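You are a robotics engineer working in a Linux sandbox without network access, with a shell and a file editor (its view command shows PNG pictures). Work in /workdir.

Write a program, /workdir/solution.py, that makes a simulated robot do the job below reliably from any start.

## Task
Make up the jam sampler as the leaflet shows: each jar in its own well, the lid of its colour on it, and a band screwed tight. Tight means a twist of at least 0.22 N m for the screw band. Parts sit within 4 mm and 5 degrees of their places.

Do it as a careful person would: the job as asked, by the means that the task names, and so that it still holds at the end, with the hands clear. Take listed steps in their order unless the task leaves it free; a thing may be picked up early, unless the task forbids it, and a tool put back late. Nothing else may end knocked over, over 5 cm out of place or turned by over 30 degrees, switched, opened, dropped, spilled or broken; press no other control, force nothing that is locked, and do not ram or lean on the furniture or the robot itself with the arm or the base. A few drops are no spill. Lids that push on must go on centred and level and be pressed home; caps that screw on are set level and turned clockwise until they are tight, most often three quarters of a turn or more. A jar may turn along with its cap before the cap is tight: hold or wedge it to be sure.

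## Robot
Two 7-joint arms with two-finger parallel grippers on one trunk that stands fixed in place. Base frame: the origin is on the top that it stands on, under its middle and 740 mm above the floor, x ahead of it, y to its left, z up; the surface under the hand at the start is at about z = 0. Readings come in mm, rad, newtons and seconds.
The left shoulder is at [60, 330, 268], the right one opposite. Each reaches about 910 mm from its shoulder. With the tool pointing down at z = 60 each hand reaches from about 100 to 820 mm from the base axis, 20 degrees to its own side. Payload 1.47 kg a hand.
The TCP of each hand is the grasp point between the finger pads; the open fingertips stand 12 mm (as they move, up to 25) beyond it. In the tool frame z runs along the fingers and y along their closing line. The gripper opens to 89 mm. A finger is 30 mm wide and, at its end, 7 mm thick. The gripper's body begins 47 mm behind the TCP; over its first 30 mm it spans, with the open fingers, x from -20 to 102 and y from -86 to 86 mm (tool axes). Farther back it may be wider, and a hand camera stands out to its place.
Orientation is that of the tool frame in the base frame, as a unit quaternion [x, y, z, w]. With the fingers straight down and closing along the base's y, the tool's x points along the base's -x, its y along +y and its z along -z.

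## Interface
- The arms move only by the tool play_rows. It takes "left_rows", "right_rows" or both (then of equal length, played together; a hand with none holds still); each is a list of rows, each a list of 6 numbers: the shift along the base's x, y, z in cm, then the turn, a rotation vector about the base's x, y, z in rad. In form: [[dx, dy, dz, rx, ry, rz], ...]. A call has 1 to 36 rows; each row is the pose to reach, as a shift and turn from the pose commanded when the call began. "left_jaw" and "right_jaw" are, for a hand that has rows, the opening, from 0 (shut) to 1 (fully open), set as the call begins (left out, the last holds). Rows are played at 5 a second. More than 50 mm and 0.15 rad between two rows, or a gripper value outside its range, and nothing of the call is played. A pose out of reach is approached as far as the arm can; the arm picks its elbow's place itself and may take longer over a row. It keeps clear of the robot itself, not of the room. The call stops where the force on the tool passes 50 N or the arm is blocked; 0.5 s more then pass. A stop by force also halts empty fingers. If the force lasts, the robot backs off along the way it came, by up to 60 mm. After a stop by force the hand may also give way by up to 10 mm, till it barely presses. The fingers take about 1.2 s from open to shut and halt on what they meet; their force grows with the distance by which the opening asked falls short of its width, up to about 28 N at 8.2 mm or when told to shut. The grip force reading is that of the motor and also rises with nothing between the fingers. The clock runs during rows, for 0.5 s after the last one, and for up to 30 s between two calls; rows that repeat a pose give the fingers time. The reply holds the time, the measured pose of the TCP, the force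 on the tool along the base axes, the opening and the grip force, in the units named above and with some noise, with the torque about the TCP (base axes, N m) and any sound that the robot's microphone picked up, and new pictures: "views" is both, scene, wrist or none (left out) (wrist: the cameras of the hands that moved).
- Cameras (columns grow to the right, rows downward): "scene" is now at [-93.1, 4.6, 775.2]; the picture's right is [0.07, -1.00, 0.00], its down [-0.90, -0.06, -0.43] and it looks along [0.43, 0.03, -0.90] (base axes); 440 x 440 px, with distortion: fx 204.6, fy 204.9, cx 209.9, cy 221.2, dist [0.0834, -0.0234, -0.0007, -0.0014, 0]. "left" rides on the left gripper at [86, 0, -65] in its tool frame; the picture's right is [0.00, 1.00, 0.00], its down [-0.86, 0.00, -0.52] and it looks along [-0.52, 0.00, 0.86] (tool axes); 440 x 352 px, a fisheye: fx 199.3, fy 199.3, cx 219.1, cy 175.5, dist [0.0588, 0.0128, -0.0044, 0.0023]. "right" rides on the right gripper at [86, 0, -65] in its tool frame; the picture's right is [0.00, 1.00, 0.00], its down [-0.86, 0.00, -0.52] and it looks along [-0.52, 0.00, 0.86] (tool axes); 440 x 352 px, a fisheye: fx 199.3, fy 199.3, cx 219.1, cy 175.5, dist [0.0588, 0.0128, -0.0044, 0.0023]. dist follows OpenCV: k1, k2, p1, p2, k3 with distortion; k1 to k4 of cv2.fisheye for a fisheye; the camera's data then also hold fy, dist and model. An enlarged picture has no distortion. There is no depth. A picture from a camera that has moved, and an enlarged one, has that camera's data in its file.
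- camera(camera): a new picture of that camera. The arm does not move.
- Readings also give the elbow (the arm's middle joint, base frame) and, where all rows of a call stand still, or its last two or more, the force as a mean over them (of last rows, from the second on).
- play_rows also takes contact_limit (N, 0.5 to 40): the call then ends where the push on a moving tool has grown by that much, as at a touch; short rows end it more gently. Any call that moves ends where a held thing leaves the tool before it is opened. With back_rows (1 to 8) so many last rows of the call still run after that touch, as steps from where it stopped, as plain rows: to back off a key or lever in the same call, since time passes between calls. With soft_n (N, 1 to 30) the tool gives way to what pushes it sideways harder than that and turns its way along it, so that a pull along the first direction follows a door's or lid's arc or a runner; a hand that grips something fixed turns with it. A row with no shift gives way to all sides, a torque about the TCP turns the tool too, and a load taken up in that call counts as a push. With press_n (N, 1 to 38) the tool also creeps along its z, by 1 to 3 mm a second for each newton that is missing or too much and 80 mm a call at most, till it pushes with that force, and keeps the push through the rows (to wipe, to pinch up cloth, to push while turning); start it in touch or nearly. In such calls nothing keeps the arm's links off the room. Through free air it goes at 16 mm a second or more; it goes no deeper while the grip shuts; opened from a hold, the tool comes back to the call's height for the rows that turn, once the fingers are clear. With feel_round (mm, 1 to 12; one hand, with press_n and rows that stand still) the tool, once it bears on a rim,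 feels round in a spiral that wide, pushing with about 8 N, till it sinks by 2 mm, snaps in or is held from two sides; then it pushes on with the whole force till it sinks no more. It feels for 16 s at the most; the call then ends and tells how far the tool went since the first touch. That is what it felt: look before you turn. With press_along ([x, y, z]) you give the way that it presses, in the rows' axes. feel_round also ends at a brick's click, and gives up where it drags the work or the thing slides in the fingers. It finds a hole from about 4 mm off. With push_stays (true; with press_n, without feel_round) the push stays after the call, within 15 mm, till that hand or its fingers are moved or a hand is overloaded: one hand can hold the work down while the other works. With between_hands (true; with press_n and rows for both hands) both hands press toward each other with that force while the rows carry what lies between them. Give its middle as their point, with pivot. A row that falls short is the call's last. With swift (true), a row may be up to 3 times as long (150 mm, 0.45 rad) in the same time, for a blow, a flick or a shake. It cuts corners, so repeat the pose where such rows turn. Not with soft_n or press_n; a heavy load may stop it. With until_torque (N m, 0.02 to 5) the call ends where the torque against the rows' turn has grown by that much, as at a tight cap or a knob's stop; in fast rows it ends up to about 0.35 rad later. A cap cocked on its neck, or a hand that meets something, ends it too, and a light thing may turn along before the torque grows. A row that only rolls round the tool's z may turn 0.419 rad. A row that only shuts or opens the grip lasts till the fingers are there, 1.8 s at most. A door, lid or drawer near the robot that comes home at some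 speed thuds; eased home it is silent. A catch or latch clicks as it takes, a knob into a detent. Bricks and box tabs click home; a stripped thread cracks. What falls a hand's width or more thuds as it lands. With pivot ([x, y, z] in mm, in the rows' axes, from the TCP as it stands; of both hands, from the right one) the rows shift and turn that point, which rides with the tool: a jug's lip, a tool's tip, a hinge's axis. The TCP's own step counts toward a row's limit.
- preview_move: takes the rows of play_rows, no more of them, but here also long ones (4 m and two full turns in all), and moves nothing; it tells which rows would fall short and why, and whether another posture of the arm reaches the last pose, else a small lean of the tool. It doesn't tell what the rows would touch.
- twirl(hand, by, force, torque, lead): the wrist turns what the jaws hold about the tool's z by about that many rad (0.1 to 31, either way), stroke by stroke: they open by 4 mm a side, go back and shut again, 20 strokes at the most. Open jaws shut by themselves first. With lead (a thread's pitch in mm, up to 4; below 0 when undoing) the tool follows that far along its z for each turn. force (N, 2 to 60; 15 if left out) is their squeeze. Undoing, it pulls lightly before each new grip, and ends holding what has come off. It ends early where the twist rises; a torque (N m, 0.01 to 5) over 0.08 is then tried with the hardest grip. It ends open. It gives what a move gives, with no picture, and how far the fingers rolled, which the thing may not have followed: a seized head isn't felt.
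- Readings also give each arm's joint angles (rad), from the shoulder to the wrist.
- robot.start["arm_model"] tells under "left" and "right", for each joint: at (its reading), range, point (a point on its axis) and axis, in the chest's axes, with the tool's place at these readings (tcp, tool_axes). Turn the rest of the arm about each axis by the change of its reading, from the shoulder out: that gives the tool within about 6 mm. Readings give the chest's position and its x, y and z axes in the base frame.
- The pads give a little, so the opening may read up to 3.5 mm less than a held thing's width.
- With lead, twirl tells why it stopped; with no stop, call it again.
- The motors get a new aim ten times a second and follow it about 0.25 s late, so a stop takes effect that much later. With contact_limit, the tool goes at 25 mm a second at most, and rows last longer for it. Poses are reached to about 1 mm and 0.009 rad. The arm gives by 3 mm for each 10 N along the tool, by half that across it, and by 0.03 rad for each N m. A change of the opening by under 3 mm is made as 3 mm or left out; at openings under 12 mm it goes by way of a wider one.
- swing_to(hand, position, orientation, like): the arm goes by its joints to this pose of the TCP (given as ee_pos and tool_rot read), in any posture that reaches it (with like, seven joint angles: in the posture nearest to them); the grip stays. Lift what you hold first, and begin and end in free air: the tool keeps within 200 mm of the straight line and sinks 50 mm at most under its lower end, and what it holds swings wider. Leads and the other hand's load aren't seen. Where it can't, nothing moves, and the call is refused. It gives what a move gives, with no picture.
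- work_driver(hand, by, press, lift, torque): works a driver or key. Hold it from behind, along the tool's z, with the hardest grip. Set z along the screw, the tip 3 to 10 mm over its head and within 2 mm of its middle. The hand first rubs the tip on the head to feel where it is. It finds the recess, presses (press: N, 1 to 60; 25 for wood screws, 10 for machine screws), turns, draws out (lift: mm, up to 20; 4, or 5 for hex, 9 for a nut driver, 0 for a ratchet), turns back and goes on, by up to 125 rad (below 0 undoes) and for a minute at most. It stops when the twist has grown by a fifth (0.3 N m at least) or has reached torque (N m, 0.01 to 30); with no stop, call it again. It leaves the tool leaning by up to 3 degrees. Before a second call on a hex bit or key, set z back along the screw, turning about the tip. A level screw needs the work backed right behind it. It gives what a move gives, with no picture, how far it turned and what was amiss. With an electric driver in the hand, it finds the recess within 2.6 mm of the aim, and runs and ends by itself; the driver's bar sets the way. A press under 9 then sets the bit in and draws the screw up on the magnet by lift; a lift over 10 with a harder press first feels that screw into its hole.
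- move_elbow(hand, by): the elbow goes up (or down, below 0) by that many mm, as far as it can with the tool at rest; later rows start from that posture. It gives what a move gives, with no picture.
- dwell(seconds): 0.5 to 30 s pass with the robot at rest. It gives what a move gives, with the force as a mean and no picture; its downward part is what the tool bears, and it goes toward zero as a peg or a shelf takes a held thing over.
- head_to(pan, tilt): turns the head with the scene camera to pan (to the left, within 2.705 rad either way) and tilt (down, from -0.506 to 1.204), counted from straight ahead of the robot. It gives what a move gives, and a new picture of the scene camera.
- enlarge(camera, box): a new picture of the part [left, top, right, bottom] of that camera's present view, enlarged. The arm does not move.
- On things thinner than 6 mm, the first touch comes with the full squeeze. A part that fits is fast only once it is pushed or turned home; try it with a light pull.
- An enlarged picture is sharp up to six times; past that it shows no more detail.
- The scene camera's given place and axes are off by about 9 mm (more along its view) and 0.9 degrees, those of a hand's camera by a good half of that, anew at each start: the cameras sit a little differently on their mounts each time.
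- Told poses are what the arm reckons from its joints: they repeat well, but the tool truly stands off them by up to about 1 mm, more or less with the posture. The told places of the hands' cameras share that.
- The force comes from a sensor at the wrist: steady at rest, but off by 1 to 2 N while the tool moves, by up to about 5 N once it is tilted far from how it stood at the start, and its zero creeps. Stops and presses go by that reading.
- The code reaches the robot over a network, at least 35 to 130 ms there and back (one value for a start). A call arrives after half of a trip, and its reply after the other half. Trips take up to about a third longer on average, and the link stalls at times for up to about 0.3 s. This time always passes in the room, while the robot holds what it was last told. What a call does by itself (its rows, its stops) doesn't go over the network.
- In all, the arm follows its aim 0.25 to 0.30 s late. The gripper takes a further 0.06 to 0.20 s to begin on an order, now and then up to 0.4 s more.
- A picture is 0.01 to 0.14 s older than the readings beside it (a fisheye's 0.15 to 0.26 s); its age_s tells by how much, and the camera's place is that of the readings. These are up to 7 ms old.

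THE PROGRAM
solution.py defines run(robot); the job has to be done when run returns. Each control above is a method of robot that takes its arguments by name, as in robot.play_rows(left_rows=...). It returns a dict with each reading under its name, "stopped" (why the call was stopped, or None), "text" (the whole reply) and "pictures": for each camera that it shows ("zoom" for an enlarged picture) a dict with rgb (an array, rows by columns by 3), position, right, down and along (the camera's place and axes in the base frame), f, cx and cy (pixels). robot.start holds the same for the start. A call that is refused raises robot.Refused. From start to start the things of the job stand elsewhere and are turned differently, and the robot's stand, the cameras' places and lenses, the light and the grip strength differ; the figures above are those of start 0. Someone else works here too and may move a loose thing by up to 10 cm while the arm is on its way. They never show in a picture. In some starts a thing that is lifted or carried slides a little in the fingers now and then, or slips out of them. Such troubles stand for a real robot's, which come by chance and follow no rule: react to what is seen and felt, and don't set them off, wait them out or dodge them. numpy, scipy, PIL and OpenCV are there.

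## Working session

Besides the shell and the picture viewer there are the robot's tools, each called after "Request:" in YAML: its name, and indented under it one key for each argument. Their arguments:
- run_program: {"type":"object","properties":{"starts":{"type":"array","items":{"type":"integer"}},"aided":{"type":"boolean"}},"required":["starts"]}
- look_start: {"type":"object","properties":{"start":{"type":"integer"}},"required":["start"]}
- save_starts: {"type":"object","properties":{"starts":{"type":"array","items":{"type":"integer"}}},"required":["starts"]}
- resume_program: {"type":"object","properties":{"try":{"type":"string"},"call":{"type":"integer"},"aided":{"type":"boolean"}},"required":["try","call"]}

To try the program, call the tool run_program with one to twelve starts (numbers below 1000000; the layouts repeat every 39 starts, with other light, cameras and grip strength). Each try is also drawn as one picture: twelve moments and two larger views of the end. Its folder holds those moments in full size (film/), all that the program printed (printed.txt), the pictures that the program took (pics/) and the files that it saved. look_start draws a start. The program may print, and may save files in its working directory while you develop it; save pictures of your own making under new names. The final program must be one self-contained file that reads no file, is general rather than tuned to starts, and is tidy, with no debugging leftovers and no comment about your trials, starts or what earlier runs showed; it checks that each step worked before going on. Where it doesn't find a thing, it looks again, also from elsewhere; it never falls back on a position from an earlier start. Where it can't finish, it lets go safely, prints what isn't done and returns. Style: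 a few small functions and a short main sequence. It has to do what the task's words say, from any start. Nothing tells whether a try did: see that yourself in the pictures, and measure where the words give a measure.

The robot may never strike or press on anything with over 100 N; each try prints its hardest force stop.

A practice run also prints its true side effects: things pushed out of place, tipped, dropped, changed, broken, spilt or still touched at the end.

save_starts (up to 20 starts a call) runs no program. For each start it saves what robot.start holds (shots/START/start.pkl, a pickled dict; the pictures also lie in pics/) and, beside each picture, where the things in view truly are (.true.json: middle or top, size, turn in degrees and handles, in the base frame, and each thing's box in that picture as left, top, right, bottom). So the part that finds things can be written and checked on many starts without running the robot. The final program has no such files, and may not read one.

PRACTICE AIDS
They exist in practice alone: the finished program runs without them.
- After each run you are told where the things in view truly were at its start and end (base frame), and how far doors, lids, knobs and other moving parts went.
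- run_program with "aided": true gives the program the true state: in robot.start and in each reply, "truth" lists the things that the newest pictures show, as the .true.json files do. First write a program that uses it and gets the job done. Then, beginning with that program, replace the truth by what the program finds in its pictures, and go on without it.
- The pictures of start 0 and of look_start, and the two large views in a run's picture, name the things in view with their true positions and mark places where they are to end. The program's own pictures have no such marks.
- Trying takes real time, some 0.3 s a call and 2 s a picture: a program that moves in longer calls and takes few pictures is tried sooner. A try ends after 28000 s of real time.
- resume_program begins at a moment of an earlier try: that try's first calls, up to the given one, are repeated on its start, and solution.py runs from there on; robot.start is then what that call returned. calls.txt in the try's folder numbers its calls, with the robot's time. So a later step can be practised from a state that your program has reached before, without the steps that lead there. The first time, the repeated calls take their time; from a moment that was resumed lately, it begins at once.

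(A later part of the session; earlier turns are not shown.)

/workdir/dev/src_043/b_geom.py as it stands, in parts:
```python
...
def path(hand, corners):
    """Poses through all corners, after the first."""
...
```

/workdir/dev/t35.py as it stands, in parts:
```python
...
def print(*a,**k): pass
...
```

Request:
run_program:
  starts: [120,121,122,126,129,130,131,133,144,151]

```text
start 120: the program ran to its end; ended at 1062 s after 570 calls; force stops 0; side effects: none; picture: runs/043_start120/film.png
truly, at the start (base frame, mm): jam caddy middle [195.0, -139.0, 14.0], turned 173.0 degrees; strawberry jam jar middle [362.0, 185.0, 35.0], turned -90.0 degrees; red flat lid middle [250.0, -493.0, 22.0], turned -169.0 degrees; grape jam jar middle [83.0, 215.0, 35.0], turned 118.0 degrees; purple flat lid middle [146.0, -424.0, 22.0], turned -169.0 degrees; peach jam jar middle [249.0, 25.0, 35.0], turned 70.0 degrees; orange flat lid middle [232.0, -407.0, 22.0], turned -169.0 degrees; mint jam jar middle [245.0, 176.0, 35.0], turned -164.0 degrees; green flat lid middle [163.0, -510.0, 22.0], turned -169.0 degrees; screw band middle [249.0, -313.0, 7.0], turned -5.0 degrees; screw band middle [370.0, -521.0, 7.0], turned 8.0 degrees; screw band middle [271.0, 353.0, 7.0], turned 143.0 degrees; screw band middle [455.0, 117.0, 7.0], turned -120.0 degrees; sampler leaflet middle [499.0, -222.0, 133.0], turned -91.0 degrees; green and cream tile middle [200.0, -762.0, 10.0], turned -92.0 degrees; red and cream tile middle [200.0, -682.0, 10.0], turned -89.0 degrees
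truly, at the end (base frame, mm): jam caddy middle [195.0, -140.0, 14.0], turned 173.0 degrees; strawberry jam jar middle [323.0, -169.0, 47.0], turned -161.0 degrees; red flat lid middle [323.0, -169.0, 82.0], turned -107.0 degrees; grape jam jar middle [236.0, -160.0, 47.0], turned 145.0 degrees; purple flat lid middle [236.0, -160.0, 82.0], turned -72.0 degrees; peach jam jar middle [152.0, -149.0, 47.0], turned 132.0 degrees; orange flat lid middle [152.0, -149.0, 82.0], turned -125.0 degrees; mint jam jar middle [66.0, -139.0, 47.0], turned 170.0 degrees; green flat lid middle [66.0, -138.0, 82.0], turned -115.0 degrees; screw band middle [236.0, -160.0, 78.0], turned -10.0 degrees; screw band middle [323.0, -169.0, 78.0], turned 52.0 degrees; screw band middle [66.0, -139.0, 78.0], turned 73.0 degrees; screw band middle [152.0, -149.0, 78.0], turned -161.0 degrees; rotor vane middle [267.0, 740.0, 40.0], turned -90.0 degrees; red and cream tile middle [200.0, -682.0, 10.0], turned -89.0 degrees; green and cream tile middle [200.0, -762.0, 10.0], turned -92.0 degrees
Done: red jar in its well
Done: purple jar in its well
Done: orange jar in its well
Done: green jar in its well
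Done: lid on the red jar
Done: lid on the purple jar
Done: lid on the orange jar
Done: lid on the green jar
Done: band on the red jar
Done: band of the red jar screwed down
Done: band on the purple jar
Done: band of the purple jar screwed down
Done: band on the orange jar
Done: band of the orange jar screwed down
Done: band on the green jar
Done: band of the green jar screwed down
Done: band of the red jar tight
Done: band of the purple jar tight
Done: band of the orange jar tight
Done: band of the green jar tight

start 121: the program ran to its end; ended at 908 s after 484 calls; force stops 0; side effects: none; picture: runs/043_start121/film.png
truly, at the start (base frame, mm): jam caddy middle [325.0, -190.0, 14.0], turned -90.0 degrees; strawberry jam jar middle [163.0, 212.0, 35.0], turned -147.0 degrees; red flat lid middle [246.0, -524.0, 22.0], turned -173.0 degrees; grape jam jar middle [269.0, 154.0, 35.0], turned 45.0 degrees; purple flat lid middle [148.0, -447.0, 22.0], turned -173.0 degrees; peach jam jar middle [134.0, 30.0, 35.0], turned 4.0 degrees; orange flat lid middle [235.0, -436.0, 22.0], turned -173.0 degrees; mint jam jar middle [434.0, 117.0, 35.0], turned 88.0 degrees; green flat lid middle [159.0, -535.0, 22.0], turned -173.0 degrees; screw band middle [460.0, -129.0, 7.0], turned 159.0 degrees; screw band middle [523.0, -473.0, 7.0], turned -107.0 degrees; screw band middle [430.0, 13.0, 7.0], turned 92.0 degrees; screw band middle [188.0, -249.0, 7.0], turned -106.0 degrees; sampler leaflet middle [655.0, -189.0, 133.0], turned -90.0 degrees; red and cream tile middle [250.0, -732.0, 10.0], turned -89.0 degrees; blue and yellow tile middle [250.0, -652.0, 10.0], turned -92.0 degrees
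truly, at the end (base frame, mm): jam caddy middle [326.0, -190.0, 14.0], turned -90.0 degrees; strawberry jam jar middle [339.0, -61.0, 47.0], turned -148.0 degrees; red flat lid middle [339.0, -61.0, 82.0], turned -94.0 degrees; grape jam jar middle [341.0, -147.0, 47.0], turned 11.0 degrees; purple flat lid middle [341.0, -147.0, 82.0], turned -78.0 degrees; peach jam jar middle [340.0, -232.0, 47.0], turned 62.0 degrees; orange flat lid middle [341.0, -233.0, 82.0], turned -75.0 degrees; mint jam jar middle [342.0, -317.0, 47.0], turned 41.0 degrees; green flat lid middle [342.0, -317.0, 82.0], turned -80.0 degrees; screw band middle [341.0, -147.0, 78.0], turned 160.0 degrees; screw band middle [342.0, -317.0, 78.0], turned 20.0 degrees; screw band middle [339.0, -61.0, 78.0], turned 77.0 degrees; screw band middle [340.0, -232.0, 78.0], turned -120.0 degrees; rotor vane middle [317.0, 690.0, 40.0], turned -90.0 degrees; red and cream tile middle [250.0, -732.0, 10.0], turned -89.0 degrees; blue and yellow tile middle [250.0, -652.0, 10.0], turned -92.0 degrees
Done: red jar in its well
Done: purple jar in its well
Done: orange jar in its well
Done: green jar in its well
Done: lid on the red jar
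Done: lid on the purple jar
Done: lid on the orange jar
Done: lid on the green jar
Done: band on the red jar
Done: band of the red jar screwed down
Done: band on the purple jar
Done: band of the purple jar screwed down
Done: band on the orange jar
Done: band of the orange jar screwed down
Done: band on the green jar
Done: band of the green jar screwed down
Done: band of the red jar tight
Done: band of the purple jar tight
Done: band of the orange jar tight
Done: band of the green jar tight

start 122: the program ran to its end; ended at 995 s after 542 calls; force stops 0; side effects: none; picture: runs/043_start122/film.png
truly, at the start (base frame, mm): jam caddy middle [279.0, 125.0, 14.0], turned -166.0 degrees; strawberry jam jar middle [592.0, 538.0, 35.0], turned -143.0 degrees; red flat lid middle [286.0, -141.0, 22.0], turned 167.0 degrees; grape jam jar middle [312.0, 330.0, 35.0], turned -40.0 degrees; purple flat lid middle [220.0, -35.0, 22.0], turned 167.0 degrees; peach jam jar middle [467.0, 535.0, 35.0], turned 108.0 degrees; orange flat lid middle [305.0, -55.0, 22.0], turned 167.0 degrees; mint jam jar middle [256.0, 526.0, 35.0], turned 15.0 degrees; green flat lid middle [200.0, -121.0, 22.0], turned 167.0 degrees; screw band middle [614.0, -103.0, 7.0], turned 83.0 degrees; screw band middle [446.0, -96.0, 7.0], turned -79.0 degrees; screw band middle [208.0, 328.0, 7.0], turned -29.0 degrees; screw band middle [153.0, 529.0, 7.0], turned 111.0 degrees; sampler leaflet middle [605.0, 205.0, 133.0], turned -94.0 degrees; lid rest middle [253.0, -88.0, 10.0], turned -103.0 degrees; red and cream tile middle [330.0, -252.0, 10.0], turned -85.0 degrees
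truly, at the end (base frame, mm): jam caddy middle [279.0, 126.0, 14.0], turned -166.0 degrees; strawberry jam jar middle [408.0, 143.0, 47.0], turned 158.0 degrees; red flat lid middle [408.0, 143.0, 82.0], turned 165.0 degrees; grape jam jar middle [325.0, 123.0, 47.0], turned -97.0 degrees; purple flat lid middle [325.0, 123.0, 82.0], turned 130.0 degrees; peach jam jar middle [240.0, 103.0, 47.0], turned 34.0 degrees; orange flat lid middle [240.0, 102.0, 82.0], turned 153.0 degrees; mint jam jar middle [158.0, 83.0, 47.0], turned -58.0 degrees; green flat lid middle [158.0, 83.0, 82.0], turned 154.0 degrees; screw band middle [158.0, 83.0, 78.0], turned 166.0 degrees; screw band middle [240.0, 103.0, 78.0], turned -69.0 degrees; screw band middle [325.0, 123.0, 78.0], turned -81.0 degrees; screw band middle [408.0, 143.0, 78.0], turned -2.0 degrees; green and cream tile middle [250.0, -412.0, 10.0], turned -92.0 degrees
Done: red jar in its well
Done: purple jar in its well
Done: orange jar in its well
Done: green jar in its well
Done: lid on the red jar
Done: lid on the purple jar
Done: lid on the orange jar
Done: lid on the green jar
Done: band on the red jar
Done: band of the red jar screwed down
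Done: band on the purple jar
Done: band of the purple jar screwed down
Done: band on the orange jar
Done: band of the orange jar screwed down
Done: band on the green jar
Done: band of the green jar screwed down
Done: band of the red jar tight
Done: band of the purple jar tight
Done: band of the orange jar tight
Done: band of the green jar tight

start 126: the program ran to its end; ended at 918 s after 475 calls; force stops 0; side effects: none; picture: runs/043_start126/film.png
truly, at the start (base frame, mm): jam caddy middle [280.0, -78.0, 14.0], turned 146.0 degrees; strawberry jam jar middle [402.0, 255.0, 35.0], turned -104.0 degrees; red flat lid middle [363.0, -375.0, 22.0], turned -179.0 degrees; grape jam jar middle [303.0, 400.0, 35.0], turned -138.0 degrees; purple flat lid middle [273.0, -289.0, 22.0], turned -179.0 degrees; peach jam jar middle [313.0, 152.0, 35.0], turned -132.0 degrees; orange flat lid middle [361.0, -287.0, 22.0], turned -179.0 degrees; mint jam jar middle [273.0, 257.0, 35.0], turned 113.0 degrees; green flat lid middle [275.0, -377.0, 22.0], turned -179.0 degrees; screw band middle [452.0, -272.0, 7.0], turned -169.0 degrees; screw band middle [569.0, -298.0, 7.0], turned 75.0 degrees; screw band middle [196.0, 405.0, 7.0], turned 34.0 degrees; screw band middle [183.0, 197.0, 7.0], turned 32.0 degrees; lid rest middle [318.0, -332.0, 10.0], turned -89.0 degrees; sampler leaflet middle [652.0, 16.0, 133.0], turned -89.0 degrees; red and cream tile middle [330.0, -502.0, 10.0], turned -85.0 degrees
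truly, at the end (base frame, mm): jam caddy middle [280.0, -78.0, 14.0], turned 146.0 degrees; strawberry jam jar middle [380.0, -159.0, 47.0], turned 172.0 degrees; red flat lid middle [380.0, -159.0, 82.0], turned 167.0 degrees; grape jam jar middle [308.0, -112.0, 47.0], turned 127.0 degrees; purple flat lid middle [308.0, -112.0, 82.0], turned 155.0 degrees; peach jam jar middle [238.0, -65.0, 47.0], turned 170.0 degrees; orange flat lid middle [238.0, -65.0, 82.0], turned -149.0 degrees; mint jam jar middle [164.0, -18.0, 47.0], turned -11.0 degrees; green flat lid middle [165.0, -18.0, 82.0], turned -134.0 degrees; screw band middle [308.0, -112.0, 78.0], turned -178.0 degrees; screw band middle [380.0, -159.0, 78.0], turned 49.0 degrees; screw band middle [164.0, -18.0, 78.0], turned -145.0 degrees; screw band middle [238.0, -65.0, 78.0], turned 0.0 degrees; green and cream tile middle [250.0, -662.0, 10.0], turned -92.0 degrees; rotor vane middle [317.0, 840.0, 40.0], turned -90.0 degrees; red and cream tile middle [250.0, -582.0, 10.0], turned -89.0 degrees
Done: red jar in its well
Done: purple jar in its well
Done: orange jar in its well
Done: green jar in its well
Done: lid on the red jar
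Done: lid on the purple jar
Done: lid on the orange jar
Done: lid on the green jar
Done: band on the red jar
Done: band of the red jar screwed down
Done: band on the purple jar
Done: band of the purple jar screwed down
Done: band on the orange jar
Done: band of the orange jar screwed down
Done: band on the green jar
Done: band of the green jar screwed down
Done: band of the red jar tight
Done: band of the purple jar tight
Done: band of the orange jar tight
Done: band of the green jar tight

start 129: the program ran to its end; ended at 952 s after 501 calls; force stops 0; side effects: none; picture: runs/043_start129/film.png
truly, at the start (base frame, mm): jam caddy middle [314.0, -15.0, 14.0], turned -65.0 degrees; strawberry jam jar middle [198.0, 236.0, 35.0], turned -2.0 degrees; red flat lid middle [279.0, -411.0, 22.0], turned 175.0 degrees; grape jam jar middle [100.0, 22.0, 35.0], turned -98.0 degrees; purple flat lid middle [199.0, -316.0, 22.0], turned 175.0 degrees; peach jam jar middle [572.0, 307.0, 35.0], turned 70.0 degrees; orange flat lid middle [287.0, -324.0, 22.0], turned 175.0 degrees; mint jam jar middle [184.0, 397.0, 35.0], turned -18.0 degrees; green flat lid middle [191.0, -403.0, 22.0], turned 175.0 degrees; screw band middle [53.0, -176.0, 7.0], turned 126.0 degrees; screw band middle [484.0, -424.0, 7.0], turned 127.0 degrees; screw band middle [290.0, 277.0, 7.0], turned 54.0 degrees; screw band middle [381.0, 407.0, 7.0], turned -29.0 degrees; sampler leaflet middle [586.0, -93.0, 133.0], turned -93.0 degrees; lid rest middle [239.0, -364.0, 10.0], turned -95.0 degrees; red and cream tile middle [280.0, -502.0, 10.0], turned -85.0 degrees
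truly, at the end (base frame, mm): jam caddy middle [314.0, -15.0, 14.0], turned -65.0 degrees; strawberry jam jar middle [273.0, 109.0, 47.0], turned -33.0 degrees; red flat lid middle [274.0, 109.0, 82.0], turned -111.0 degrees; grape jam jar middle [310.0, 31.0, 47.0], turned -161.0 degrees; purple flat lid middle [310.0, 31.0, 82.0], turned -126.0 degrees; peach jam jar middle [345.0, -47.0, 47.0], turned 0.0 degrees; orange flat lid middle [345.0, -46.0, 82.0], turned -127.0 degrees; mint jam jar middle [383.0, -124.0, 47.0], turned -152.0 degrees; green flat lid middle [383.0, -124.0, 82.0], turned -100.0 degrees; screw band middle [345.0, -47.0, 78.0], turned 110.0 degrees; screw band middle [383.0, -124.0, 78.0], turned -154.0 degrees; screw band middle [310.0, 31.0, 78.0], turned 10.0 degrees; screw band middle [273.0, 109.0, 78.0], turned -109.0 degrees; green and cream tile middle [200.0, -662.0, 10.0], turned -92.0 degrees; rotor vane middle [267.0, 840.0, 40.0], turned -90.0 degrees; red and cream tile middle [280.0, -662.0, 10.0], turned 177.0 degrees
Done: red jar in its well
Done: purple jar in its well
Done: orange jar in its well
Done: green jar in its well
Done: lid on the red jar
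Done: lid on the purple jar
Done: lid on the orange jar
Done: lid on the green jar
Done: band on the red jar
Done: band of the red jar screwed down
Done: band on the purple jar
Done: band of the purple jar screwed down
Done: band on the orange jar
Done: band of the orange jar screwed down
Done: band on the green jar
Done: band of the green jar screwed down
Done: band of the red jar tight
Done: band of the purple jar tight
Done: band of the orange jar tight
Done: band of the green jar tight

start 130: the program ran to its end; ended at 1013 s after 536 calls; force stops 0; side effects: none; picture: runs/043_start130/film.png
truly, at the start (base frame, mm): jam caddy middle [249.0, -22.0, 14.0], turned -160.0 degrees; strawberry jam jar middle [377.0, 240.0, 35.0], turned 15.0 degrees; red flat lid middle [386.0, -407.0, 22.0], turned 160.0 degrees; grape jam jar middle [253.0, 370.0, 35.0], turned 123.0 degrees; purple flat lid middle [334.0, -295.0, 22.0], turned 160.0 degrees; peach jam jar middle [348.0, 360.0, 35.0], turned -173.0 degrees; orange flat lid middle [416.0, -325.0, 22.0], turned 160.0 degrees; mint jam jar middle [560.0, 297.0, 35.0], turned -21.0 degrees; green flat lid middle [304.0, -377.0, 22.0], turned 160.0 degrees; screw band middle [535.0, -319.0, 7.0], turned 8.0 degrees; screw band middle [95.0, -221.0, 7.0], turned 153.0 degrees; screw band middle [202.0, 159.0, 7.0], turned -176.0 degrees; screw band middle [94.0, 187.0, 7.0], turned -87.0 degrees; sampler leaflet middle [569.0, 13.0, 133.0], turned -85.0 degrees; lid rest middle [360.0, -351.0, 10.0], turned -110.0 degrees
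truly, at the end (base frame, mm): jam caddy middle [250.0, -22.0, 14.0], turned -160.0 degrees; strawberry jam jar middle [377.0, 8.0, 47.0], turned -22.0 degrees; red flat lid middle [377.0, 8.0, 82.0], turned -149.0 degrees; grape jam jar middle [296.0, -22.0, 47.0], turned -85.0 degrees; purple flat lid middle [296.0, -22.0, 82.0], turned -179.0 degrees; peach jam jar middle [215.0, -49.0, 47.0], turned 140.0 degrees; orange flat lid middle [215.0, -49.0, 82.0], turned -157.0 degrees; mint jam jar middle [132.0, -80.0, 47.0], turned 126.0 degrees; green flat lid middle [132.0, -80.0, 82.0], turned -154.0 degrees; screw band middle [132.0, -80.0, 78.0], turned 42.0 degrees; screw band middle [215.0, -49.0, 78.0], turned 141.0 degrees; screw band middle [296.0, -22.0, 78.0], turned -157.0 degrees; screw band middle [377.0, 8.0, 78.0], turned -38.0 degrees; green and cream tile middle [250.0, -662.0, 10.0], turned -92.0 degrees; rotor vane middle [317.0, 840.0, 40.0], turned -90.0 degrees; red and cream tile middle [250.0, -582.0, 10.0], turned -89.0 degrees
Done: red jar in its well
Done: purple jar in its well
Done: orange jar in its well
Done: green jar in its well
Done: lid on the red jar
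Done: lid on the purple jar
Done: lid on the orange jar
Done: lid on the green jar
Done: band on the red jar
Done: band of the red jar screwed down
Done: band on the purple jar
Done: band of the purple jar screwed down
Done: band on the orange jar
Done: band of the orange jar screwed down
Done: band on the green jar
Done: band of the green jar screwed down
Done: band of the red jar tight
Done: band of the purple jar tight
Done: band of the orange jar tight
Done: band of the green jar tight

start 131: the program ran to its end; ended at 958 s after 531 calls; force stops 0; side effects: none; picture: runs/043_start131/film.png
truly, at the start (base frame, mm): jam caddy middle [319.0, -39.0, 14.0], turned -90.0 degrees; strawberry jam jar middle [438.0, 23.0, 35.0], turned 96.0 degrees; red flat lid middle [435.0, -423.0, 22.0], turned -166.0 degrees; grape jam jar middle [467.0, 247.0, 35.0], turned 129.0 degrees; purple flat lid middle [329.0, -359.0, 22.0], turned -166.0 degrees; peach jam jar middle [78.0, 212.0, 35.0], turned 101.0 degrees; orange flat lid middle [414.0, -338.0, 22.0], turned -166.0 degrees; mint jam jar middle [268.0, 188.0, 35.0], turned -1.0 degrees; green flat lid middle [350.0, -444.0, 22.0], turned -166.0 degrees; screw band middle [566.0, -434.0, 7.0], turned 124.0 degrees; screw band middle [432.0, -172.0, 7.0], turned 40.0 degrees; screw band middle [334.0, 399.0, 7.0], turned 85.0 degrees; screw band middle [138.0, -34.0, 7.0], turned 52.0 degrees; sampler leaflet middle [612.0, -78.0, 133.0], turned -94.0 degrees; lid rest middle [382.0, -391.0, 10.0], turned -76.0 degrees; red and cream tile middle [330.0, -552.0, 10.0], turned -85.0 degrees
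truly, at the end (base frame, mm): jam caddy middle [320.0, -38.0, 14.0], turned -90.0 degrees; strawberry jam jar middle [334.0, 92.0, 47.0], turned 108.0 degrees; red flat lid middle [334.0, 92.0, 82.0], turned -96.0 degrees; grape jam jar middle [333.0, 5.0, 47.0], turned 50.0 degrees; purple flat lid middle [333.0, 5.0, 82.0], turned -138.0 degrees; peach jam jar middle [335.0, -81.0, 47.0], turned 117.0 degrees; orange flat lid middle [335.0, -81.0, 82.0], turned -123.0 degrees; mint jam jar middle [334.0, -166.0, 47.0], turned -45.0 degrees; green flat lid middle [333.0, -166.0, 82.0], turned -112.0 degrees; screw band middle [334.0, -166.0, 78.0], turned 164.0 degrees; screw band middle [335.0, -81.0, 78.0], turned 42.0 degrees; screw band middle [334.0, 92.0, 78.0], turned 11.0 degrees; screw band middle [333.0, 5.0, 78.0], turned 28.0 degrees; green and cream tile middle [250.0, -712.0, 10.0], turned -92.0 degrees; rotor vane middle [317.0, 790.0, 40.0], turned -90.0 degrees; red and cream tile middle [250.0, -632.0, 10.0], turned -89.0 degrees
Done: red jar in its well
Done: purple jar in its well
Done: orange jar in its well
Done: green jar in its well
Done: lid on the red jar
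Done: lid on the purple jar
Done: lid on the orange jar
Done: lid on the green jar
Done: band on the red jar
Done: band of the red jar screwed down
Done: band on the purple jar
Done: band of the purple jar screwed down
Done: band on the orange jar
Done: band of the orange jar screwed down
Done: band on the green jar
Done: band of the green jar screwed down
Done: band of the red jar tight
Done: band of the purple jar tight
Done: band of the orange jar tight
Done: band of the green jar tight

start 133: the program ran to its end; ended at 1045 s after 547 calls; force stops 0; side effects: none; picture: runs/043_start133/film.png
truly, at the start (base frame, mm): jam caddy middle [307.0, 158.0, 14.0], turned -94.0 degrees; strawberry jam jar middle [126.0, 451.0, 35.0], turned 30.0 degrees; red flat lid middle [303.0, -166.0, 22.0], turned 178.0 degrees; grape jam jar middle [259.0, 437.0, 35.0], turned -76.0 degrees; purple flat lid middle [218.0, -76.0, 22.0], turned 178.0 degrees; peach jam jar middle [430.0, 215.0, 35.0], turned -118.0 degrees; orange flat lid middle [306.0, -78.0, 22.0], turned 178.0 degrees; mint jam jar middle [442.0, 99.0, 35.0], turned -162.0 degrees; green flat lid middle [215.0, -164.0, 22.0], turned 178.0 degrees; screw band middle [638.0, -114.0, 7.0], turned -58.0 degrees; screw band middle [448.0, -11.0, 7.0], turned 38.0 degrees; screw band middle [172.0, 139.0, 7.0], turned 115.0 degrees; screw band middle [169.0, 310.0, 7.0], turned -135.0 degrees; sampler leaflet middle [614.0, 169.0, 133.0], turned -89.0 degrees; lid rest middle [261.0, -121.0, 10.0], turned -92.0 degrees
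truly, at the end (base frame, mm): jam caddy middle [307.0, 158.0, 14.0], turned -94.0 degrees; strawberry jam jar middle [328.0, 287.0, 47.0], turned -77.0 degrees; red flat lid middle [328.0, 287.0, 82.0], turned 140.0 degrees; grape jam jar middle [323.0, 200.0, 47.0], turned 65.0 degrees; purple flat lid middle [323.0, 200.0, 82.0], turned 176.0 degrees; peach jam jar middle [319.0, 115.0, 47.0], turned -154.0 degrees; orange flat lid middle [320.0, 114.0, 82.0], turned -180.0 degrees; mint jam jar middle [313.0, 29.0, 47.0], turned -55.0 degrees; green flat lid middle [313.0, 29.0, 82.0], turned 173.0 degrees; screw band middle [313.0, 29.0, 78.0], turned 72.0 degrees; screw band middle [319.0, 115.0, 78.0], turned 17.0 degrees; screw band middle [323.0, 200.0, 78.0], turned 95.0 degrees; screw band middle [328.0, 287.0, 78.0], turned 143.0 degrees; green and cream tile middle [250.0, -512.0, 10.0], turned -92.0 degrees; red and cream tile middle [330.0, -512.0, 10.0], turned 177.0 degrees; red and cream tile middle [250.0, -432.0, 10.0], turned -89.0 degrees
Done: red jar in its well
Done: purple jar in its well
Done: orange jar in its well
Done: green jar in its well
Done: lid on the red jar
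Done: lid on the purple jar
Done: lid on the orange jar
Done: lid on the green jar
Done: band on the red jar
Done: band of the red jar screwed down
Done: band on the purple jar
Done: band of the purple jar screwed down
Done: band on the orange jar
Done: band of the orange jar screwed down
Done: band on the green jar
Done: band of the green jar screwed down
Done: band of the red jar tight
Done: band of the purple jar tight
Done: band of the orange jar tight
Done: band of the green jar tight

start 144: the program ran to its end; ended at 1112 s after 630 calls; force stops 0; side effects: none; picture: runs/043_start144/film.png
truly, at the start (base frame, mm): jam caddy middle [318.0, -170.0, 14.0], turned -90.0 degrees; strawberry jam jar middle [496.0, 266.0, 35.0], turned 62.0 degrees; red flat lid middle [245.0, -534.0, 22.0], turned 171.0 degrees; grape jam jar middle [326.0, 293.0, 35.0], turned -89.0 degrees; purple flat lid middle [173.0, -433.0, 22.0], turned 171.0 degrees; peach jam jar middle [479.0, 23.0, 35.0], turned 32.0 degrees; orange flat lid middle [260.0, -447.0, 22.0], turned 171.0 degrees; mint jam jar middle [176.0, 271.0, 35.0], turned 37.0 degrees; green flat lid middle [159.0, -520.0, 22.0], turned 171.0 degrees; screw band middle [465.0, -260.0, 7.0], turned 111.0 degrees; screw band middle [410.0, -458.0, 7.0], turned 44.0 degrees; screw band middle [173.0, 72.0, 7.0], turned 118.0 degrees; screw band middle [170.0, -31.0, 7.0], turned 49.0 degrees; sampler leaflet middle [649.0, -210.0, 133.0], turned -85.0 degrees; lid rest middle [209.0, -483.0, 10.0], turned -99.0 degrees
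truly, at the end (base frame, mm): jam caddy middle [318.0, -172.0, 14.0], turned -90.0 degrees; strawberry jam jar middle [332.0, -44.0, 47.0], turned 14.0 degrees; red flat lid middle [332.0, -44.0, 82.0], turned -98.0 degrees; grape jam jar middle [334.0, -130.0, 47.0], turned -108.0 degrees; purple flat lid middle [334.0, -130.0, 82.0], turned -97.0 degrees; peach jam jar middle [333.0, -216.0, 47.0], turned -6.0 degrees; orange flat lid middle [333.0, -216.0, 82.0], turned -118.0 degrees; mint jam jar middle [333.0, -302.0, 47.0], turned -118.0 degrees; green flat lid middle [332.0, -302.0, 82.0], turned -101.0 degrees; screw band middle [333.0, -216.0, 78.0], turned 129.0 degrees; screw band middle [333.0, -302.0, 78.0], turned 98.0 degrees; screw band middle [332.0, -44.0, 78.0], turned 114.0 degrees; screw band middle [334.0, -130.0, 78.0], turned 47.0 degrees; rotor vane middle [317.0, 690.0, 40.0], turned -90.0 degrees; red and cream tile middle [250.0, -732.0, 10.0], turned -89.0 degrees; blue and yellow tile middle [250.0, -652.0, 10.0], turned -92.0 degrees
Done: red jar in its well
Done: purple jar in its well
Done: orange jar in its well
Done: green jar in its well
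Done: lid on the red jar
Done: lid on the purple jar
Done: lid on the orange jar
Done: lid on the green jar
Done: band on the red jar
Done: band of the red jar screwed down
Done: band on the purple jar
Done: band of the purple jar screwed down
Done: band on the orange jar
Done: band of the orange jar screwed down
Done: band on the green jar
Done: band of the green jar screwed down
Done: band of the red jar tight
Done: band of the purple jar tight
Done: band of the orange jar tight
Done: band of the green jar tight

start 151: the program ran to its end; ended at 965 s after 514 calls; force stops 0; side effects: none; picture: runs/043_start151/film.png
truly, at the start (base frame, mm): jam caddy middle [252.0, -33.0, 14.0], turned -180.0 degrees; strawberry jam jar middle [407.0, 112.0, 35.0], turned -153.0 degrees; red flat lid middle [424.0, -391.0, 22.0], turned -170.0 degrees; grape jam jar middle [358.0, 292.0, 35.0], turned -153.0 degrees; purple flat lid middle [321.0, -320.0, 22.0], turned -170.0 degrees; peach jam jar middle [572.0, 286.0, 35.0], turned -58.0 degrees; orange flat lid middle [408.0, -305.0, 22.0], turned -170.0 degrees; mint jam jar middle [293.0, 110.0, 35.0], turned 46.0 degrees; green flat lid middle [337.0, -407.0, 22.0], turned -170.0 degrees; screw band middle [104.0, -202.0, 7.0], turned 62.0 degrees; screw band middle [263.0, -163.0, 7.0], turned 6.0 degrees; screw band middle [172.0, 155.0, 7.0], turned -54.0 degrees; screw band middle [236.0, 273.0, 7.0], turned -79.0 degrees; lid rest middle [372.0, -356.0, 10.0], turned -80.0 degrees; sampler leaflet middle [618.0, -76.0, 133.0], turned -79.0 degrees; red and cream tile middle [330.0, -552.0, 10.0], turned -85.0 degrees
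truly, at the end (base frame, mm): jam caddy middle [253.0, -32.0, 14.0], turned -180.0 degrees; strawberry jam jar middle [383.0, -45.0, 47.0], turned 175.0 degrees; red flat lid middle [383.0, -45.0, 82.0], turned -145.0 degrees; grape jam jar middle [296.0, -47.0, 47.0], turned 155.0 degrees; purple flat lid middle [296.0, -47.0, 82.0], turned -151.0 degrees; peach jam jar middle [209.0, -47.0, 47.0], turned -96.0 degrees; orange flat lid middle [209.0, -47.0, 82.0], turned -127.0 degrees; mint jam jar middle [124.0, -46.0, 47.0], turned 28.0 degrees; green flat lid middle [123.0, -47.0, 82.0], turned -126.0 degrees; screw band middle [124.0, -46.0, 78.0], turned 40.0 degrees; screw band middle [209.0, -47.0, 78.0], turned 4.0 degrees; screw band middle [296.0, -47.0, 78.0], turned -51.0 degrees; screw band middle [383.0, -45.0, 78.0], turned -117.0 degrees; green and cream tile middle [250.0, -712.0, 10.0], turned -92.0 degrees; rotor vane middle [317.0, 790.0, 40.0], turned -90.0 degrees; red and cream tile middle [250.0, -632.0, 10.0], turned -89.0 degrees
Done: red jar in its well
Done: purple jar in its well
Done: orange jar in its well
Done: green jar in its well
Done: lid on the red jar
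Done: lid on the purple jar
Done: lid on the orange jar
Done: lid on the green jar
Done: band on the red jar
Done: band of the red jar screwed down
Done: band on the purple jar
Done: band of the purple jar screwed down
Done: band on the orange jar
Done: band of the orange jar screwed down
Done: band on the green jar
Done: band of the green jar screwed down
Done: band of the red jar tight
Done: band of the purple jar tight
Done: band of the orange jar tight
Done: band of the green jar tight
```

```bash
cd /workdir && cmp solution.py runs/043_start120/solution.py && echo same; sed -n '60,63p' runs/043_start144/calls.txt | cut -c1-300; echo; for s in 120 121 122 126 129 130 131 133 144 151; do f=runs/043_start$s/calls.txt; echo "$s camera=$(grep -c ' camera' $f) thud=$(grep -ci 'thud' $f) left=$(grep -ci 'left the\|leaves\|slip' $f)"; done; cat runs/043_start*/calls.txt | sed 's/[-0-9.]\+/N/g' | cut -c1-170 | sort | uniq -c | sort -rn | head -30
python3 - <<'E'
import numpy as np
D={120:((195,-140,173),(323,-169,236,-160,152,-149,66,-139)),121:((326,-190,-90),(339,-61,341,-147,340,-232,342,-317)),122:((279,126,-166),(408,143,325,123,240,103,158,83)),126:((280,-78,146),(380,-159,308,-112,238,-65,164,-18)),129:((314,-15,-65),(273,109,310,31,345,-47,383,-124)),130:((250,-22,-160),(377,8,296,-22,215,-49,132,-80)),131:((320,-38,-90),(334,92,333,5,335,-81,334,-166)),133:((307,158,-94),(328,287,323,200,319,115,313,29)),144:((318,-172,-90),(332,-44,334,-130,333,-216,333,-302)),151:((253,-32,-180),(383,-45,296,-47,209,-47,124,-46))}
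for s,((x,y,a),j) in D.items():
    a=np.radians(a); R=np.array([[np.cos(a),np.sin(a)],[-np.sin(a),np.cos(a)]]); w=np.array([[k,14] for k in(-129,-43,43,129)])@R+[x,y]
    print(s,np.round(np.linalg.norm(w-np.reshape(j,(4,2)),axis=1),1))
E
```

```text
same
60 116.5 s enlarge
61 120.4 s play_rows
62 122.3 s play_rows
63 123.4 s dwell

120 camera=10 thud=0 left=0
121 camera=10 thud=0 left=0
122 camera=10 thud=0 left=0
126 camera=10 thud=0 left=0
129 camera=10 thud=0 left=0
130 camera=11 thud=0 left=0
131 camera=12 thud=0 left=0
133 camera=13 thud=0 left=0
144 camera=23 thud=0 left=0
151 camera=10 thud=0 left=0
   2956 N N s play_rows
    793 N N s dwell
    739 N N s enlarge
    653 N N s preview_move
    119 N N s camera
     33 N N s move_elbow
     27 N N s swing_to
     10 N N s head_to
120 [1.8 0.9 1.4 1.1]
121 [1.  1.  1.  2.8]
122 [0.8 0.9 1.2 2. ]
126 [2.9 1.7 1.6 1.3]
129 [1.4 1.9 1.1 2.7]
130 [1.4 1.7 1.1 1.7]
131 [1. 1. 1. 1.]
133 [2.4 1.  1.4 1.2]
144 [1.  2.2 1.4 1.4]
151 [1.4 1.  1.4 0. ]
```

View /workdir/runs/043_start144/film.png

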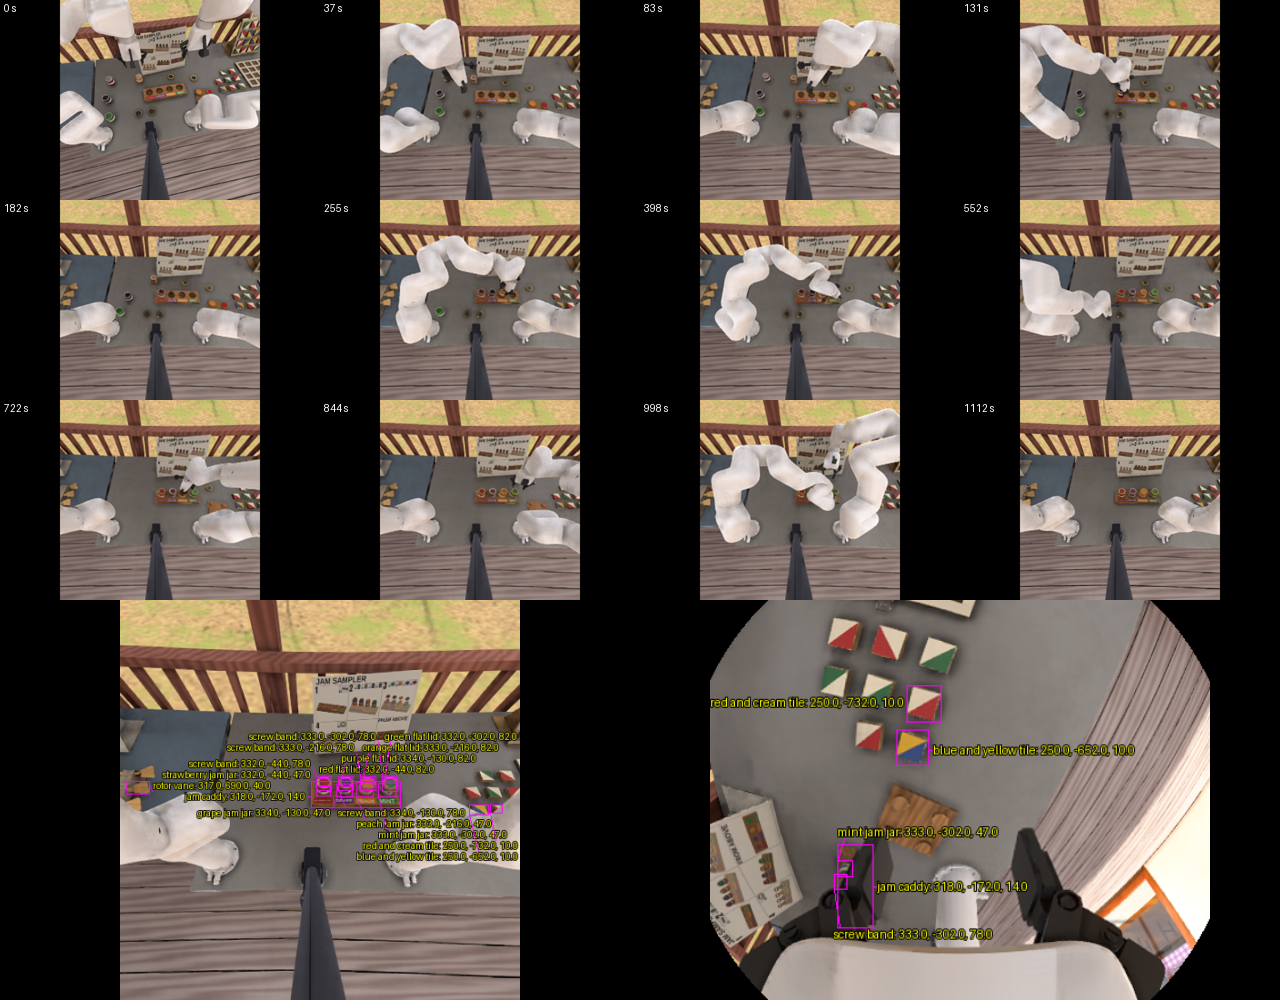

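```bash
cd /workdir && ls runs/043_start131/pics | head -8; ls runs/043_start131/pics | wc -l; for s in 130 131 133 144; do echo "$s: $(grep ' camera' runs/043_start$s/calls.txt | tail -n +11 | awk '{printf "#%s@%s ",$1,$2}')"; done; python3 - <<'E'
import glob,os,cv2,numpy as np
rows=[]
for s in (130,131,133,144):
    F=sorted(glob.glob(f'/workdir/runs/043_start{s}/pics/*.png'))
    wide=[i for i,f in enumerate(F) if ('left' in f or 'right' in f) and not os.path.basename(f).startswith('000')]
    extra=wide[10:]; print(s,len(F),[os.path.basename(F[i]) for i in extra])
    firsts=[i for k,i in enumerate(extra) if k==0 or i-extra[k-1]>6]
    for i in firsts:
        r=[]
        for f in F[i-3:i+3]:
            im=cv2.resize(cv2.imread(f),(230,230),interpolation=cv2.INTER_AREA); cv2.putText(im,f'{s} '+os.path.basename(f)[:-4],(3,14),0,0.45,(0,255,255)); r.append(im)
        rows.append(np.hstack(r))
if rows: cv2.imwrite('/workdir/view/retries.png',np.vstack(rows))
E
```

```text
000_left.json
000_left.png
000_right.json
000_right.png
000_scene.json
000_scene.png
006_scene.json
006_scene.png
184
130: #89@156.9 
131: #308@543.0 #319@551.6 
133: #87@149.9 #92@154.8 #165@293.1 
144: #81@146.9 #85@152.9 #87@155.6 #93@161.3 #99@167.4 #105@173.1 #115@184.2 #117@187.1 #119@189.9 #121@193.1 #127@198.9 #223@346.2 #232@354.1 
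130 88 ['109_left.png']
131 92 ['349_right.png', '360_right.png']
133 95 ['104_left.png', '110_left.png', '194_left.png']
144 121 ['100_left.png', '104_left.png', '107_left.png', '113_left.png', '120_left.png', '127_left.png', '138_right.png', '140_right.png', '142_right.png', '145_right.png', '151_right.png', '257_left.png', '266_left.png']
```

View /workdir/view/retries.png

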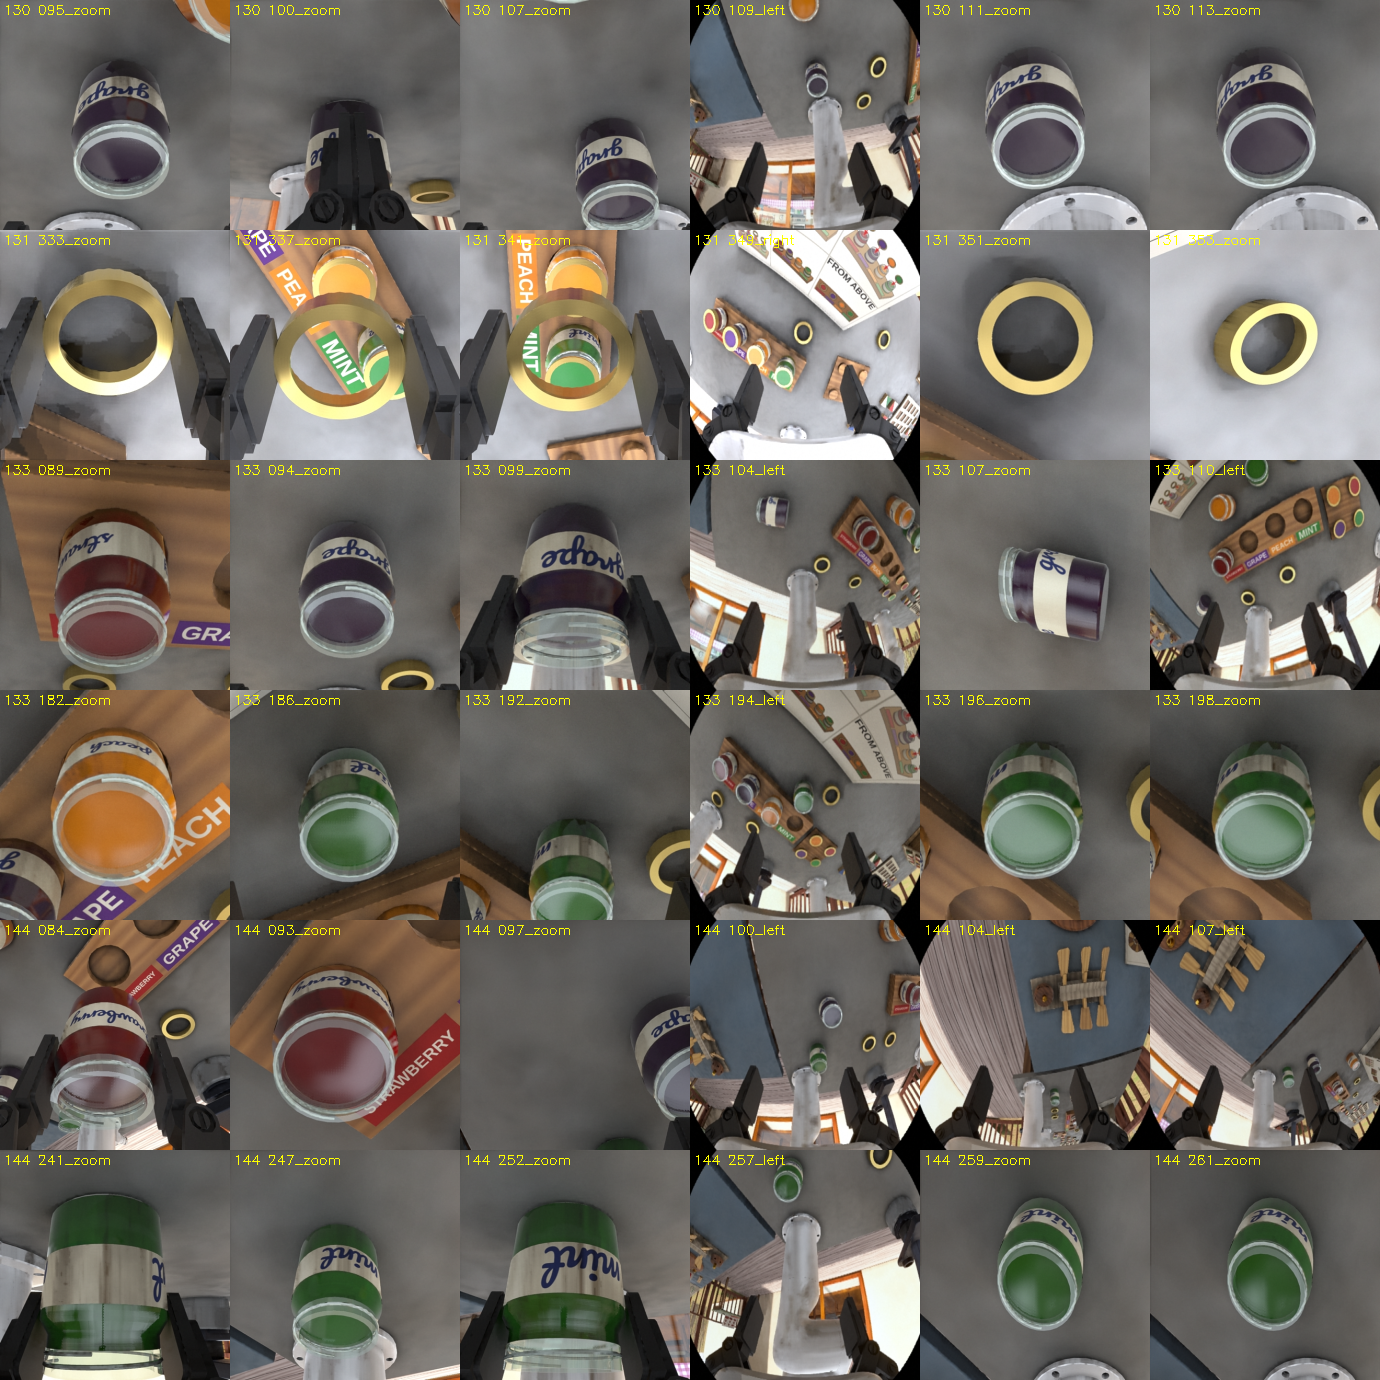

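```bash
cd /workdir && cp solution.py dev/final_043.py && sed -n '207,224p' runs/043_start144/calls.txt | tr '\n' ';'; echo; sed -n '81,88p' runs/043_start133/calls.txt | tr '\n' ';'
```

```text
207 325.5 s dwell;208 325.5 s enlarge;209 326.8 s play_rows;210 328.6 s play_rows;211 328.9 s preview_move;212 332.7 s play_rows;213 333.8 s dwell;214 333.8 s enlarge;215 337.7 s play_rows;216 339.6 s play_rows;217 340.7 s dwell;218 340.7 s enlarge;219 341.0 s preview_move;220 342.8 s play_rows;221 344.6 s play_rows;222 346.1 s play_rows;223 346.2 s camera;224 347.4 s dwell;
81 144.1 s dwell;82 144.2 s enlarge;83 144.5 s preview_move;84 146.3 s play_rows;85 148.1 s play_rows;86 149.8 s play_rows;87 149.9 s camera;88 151.3 s dwell;
```

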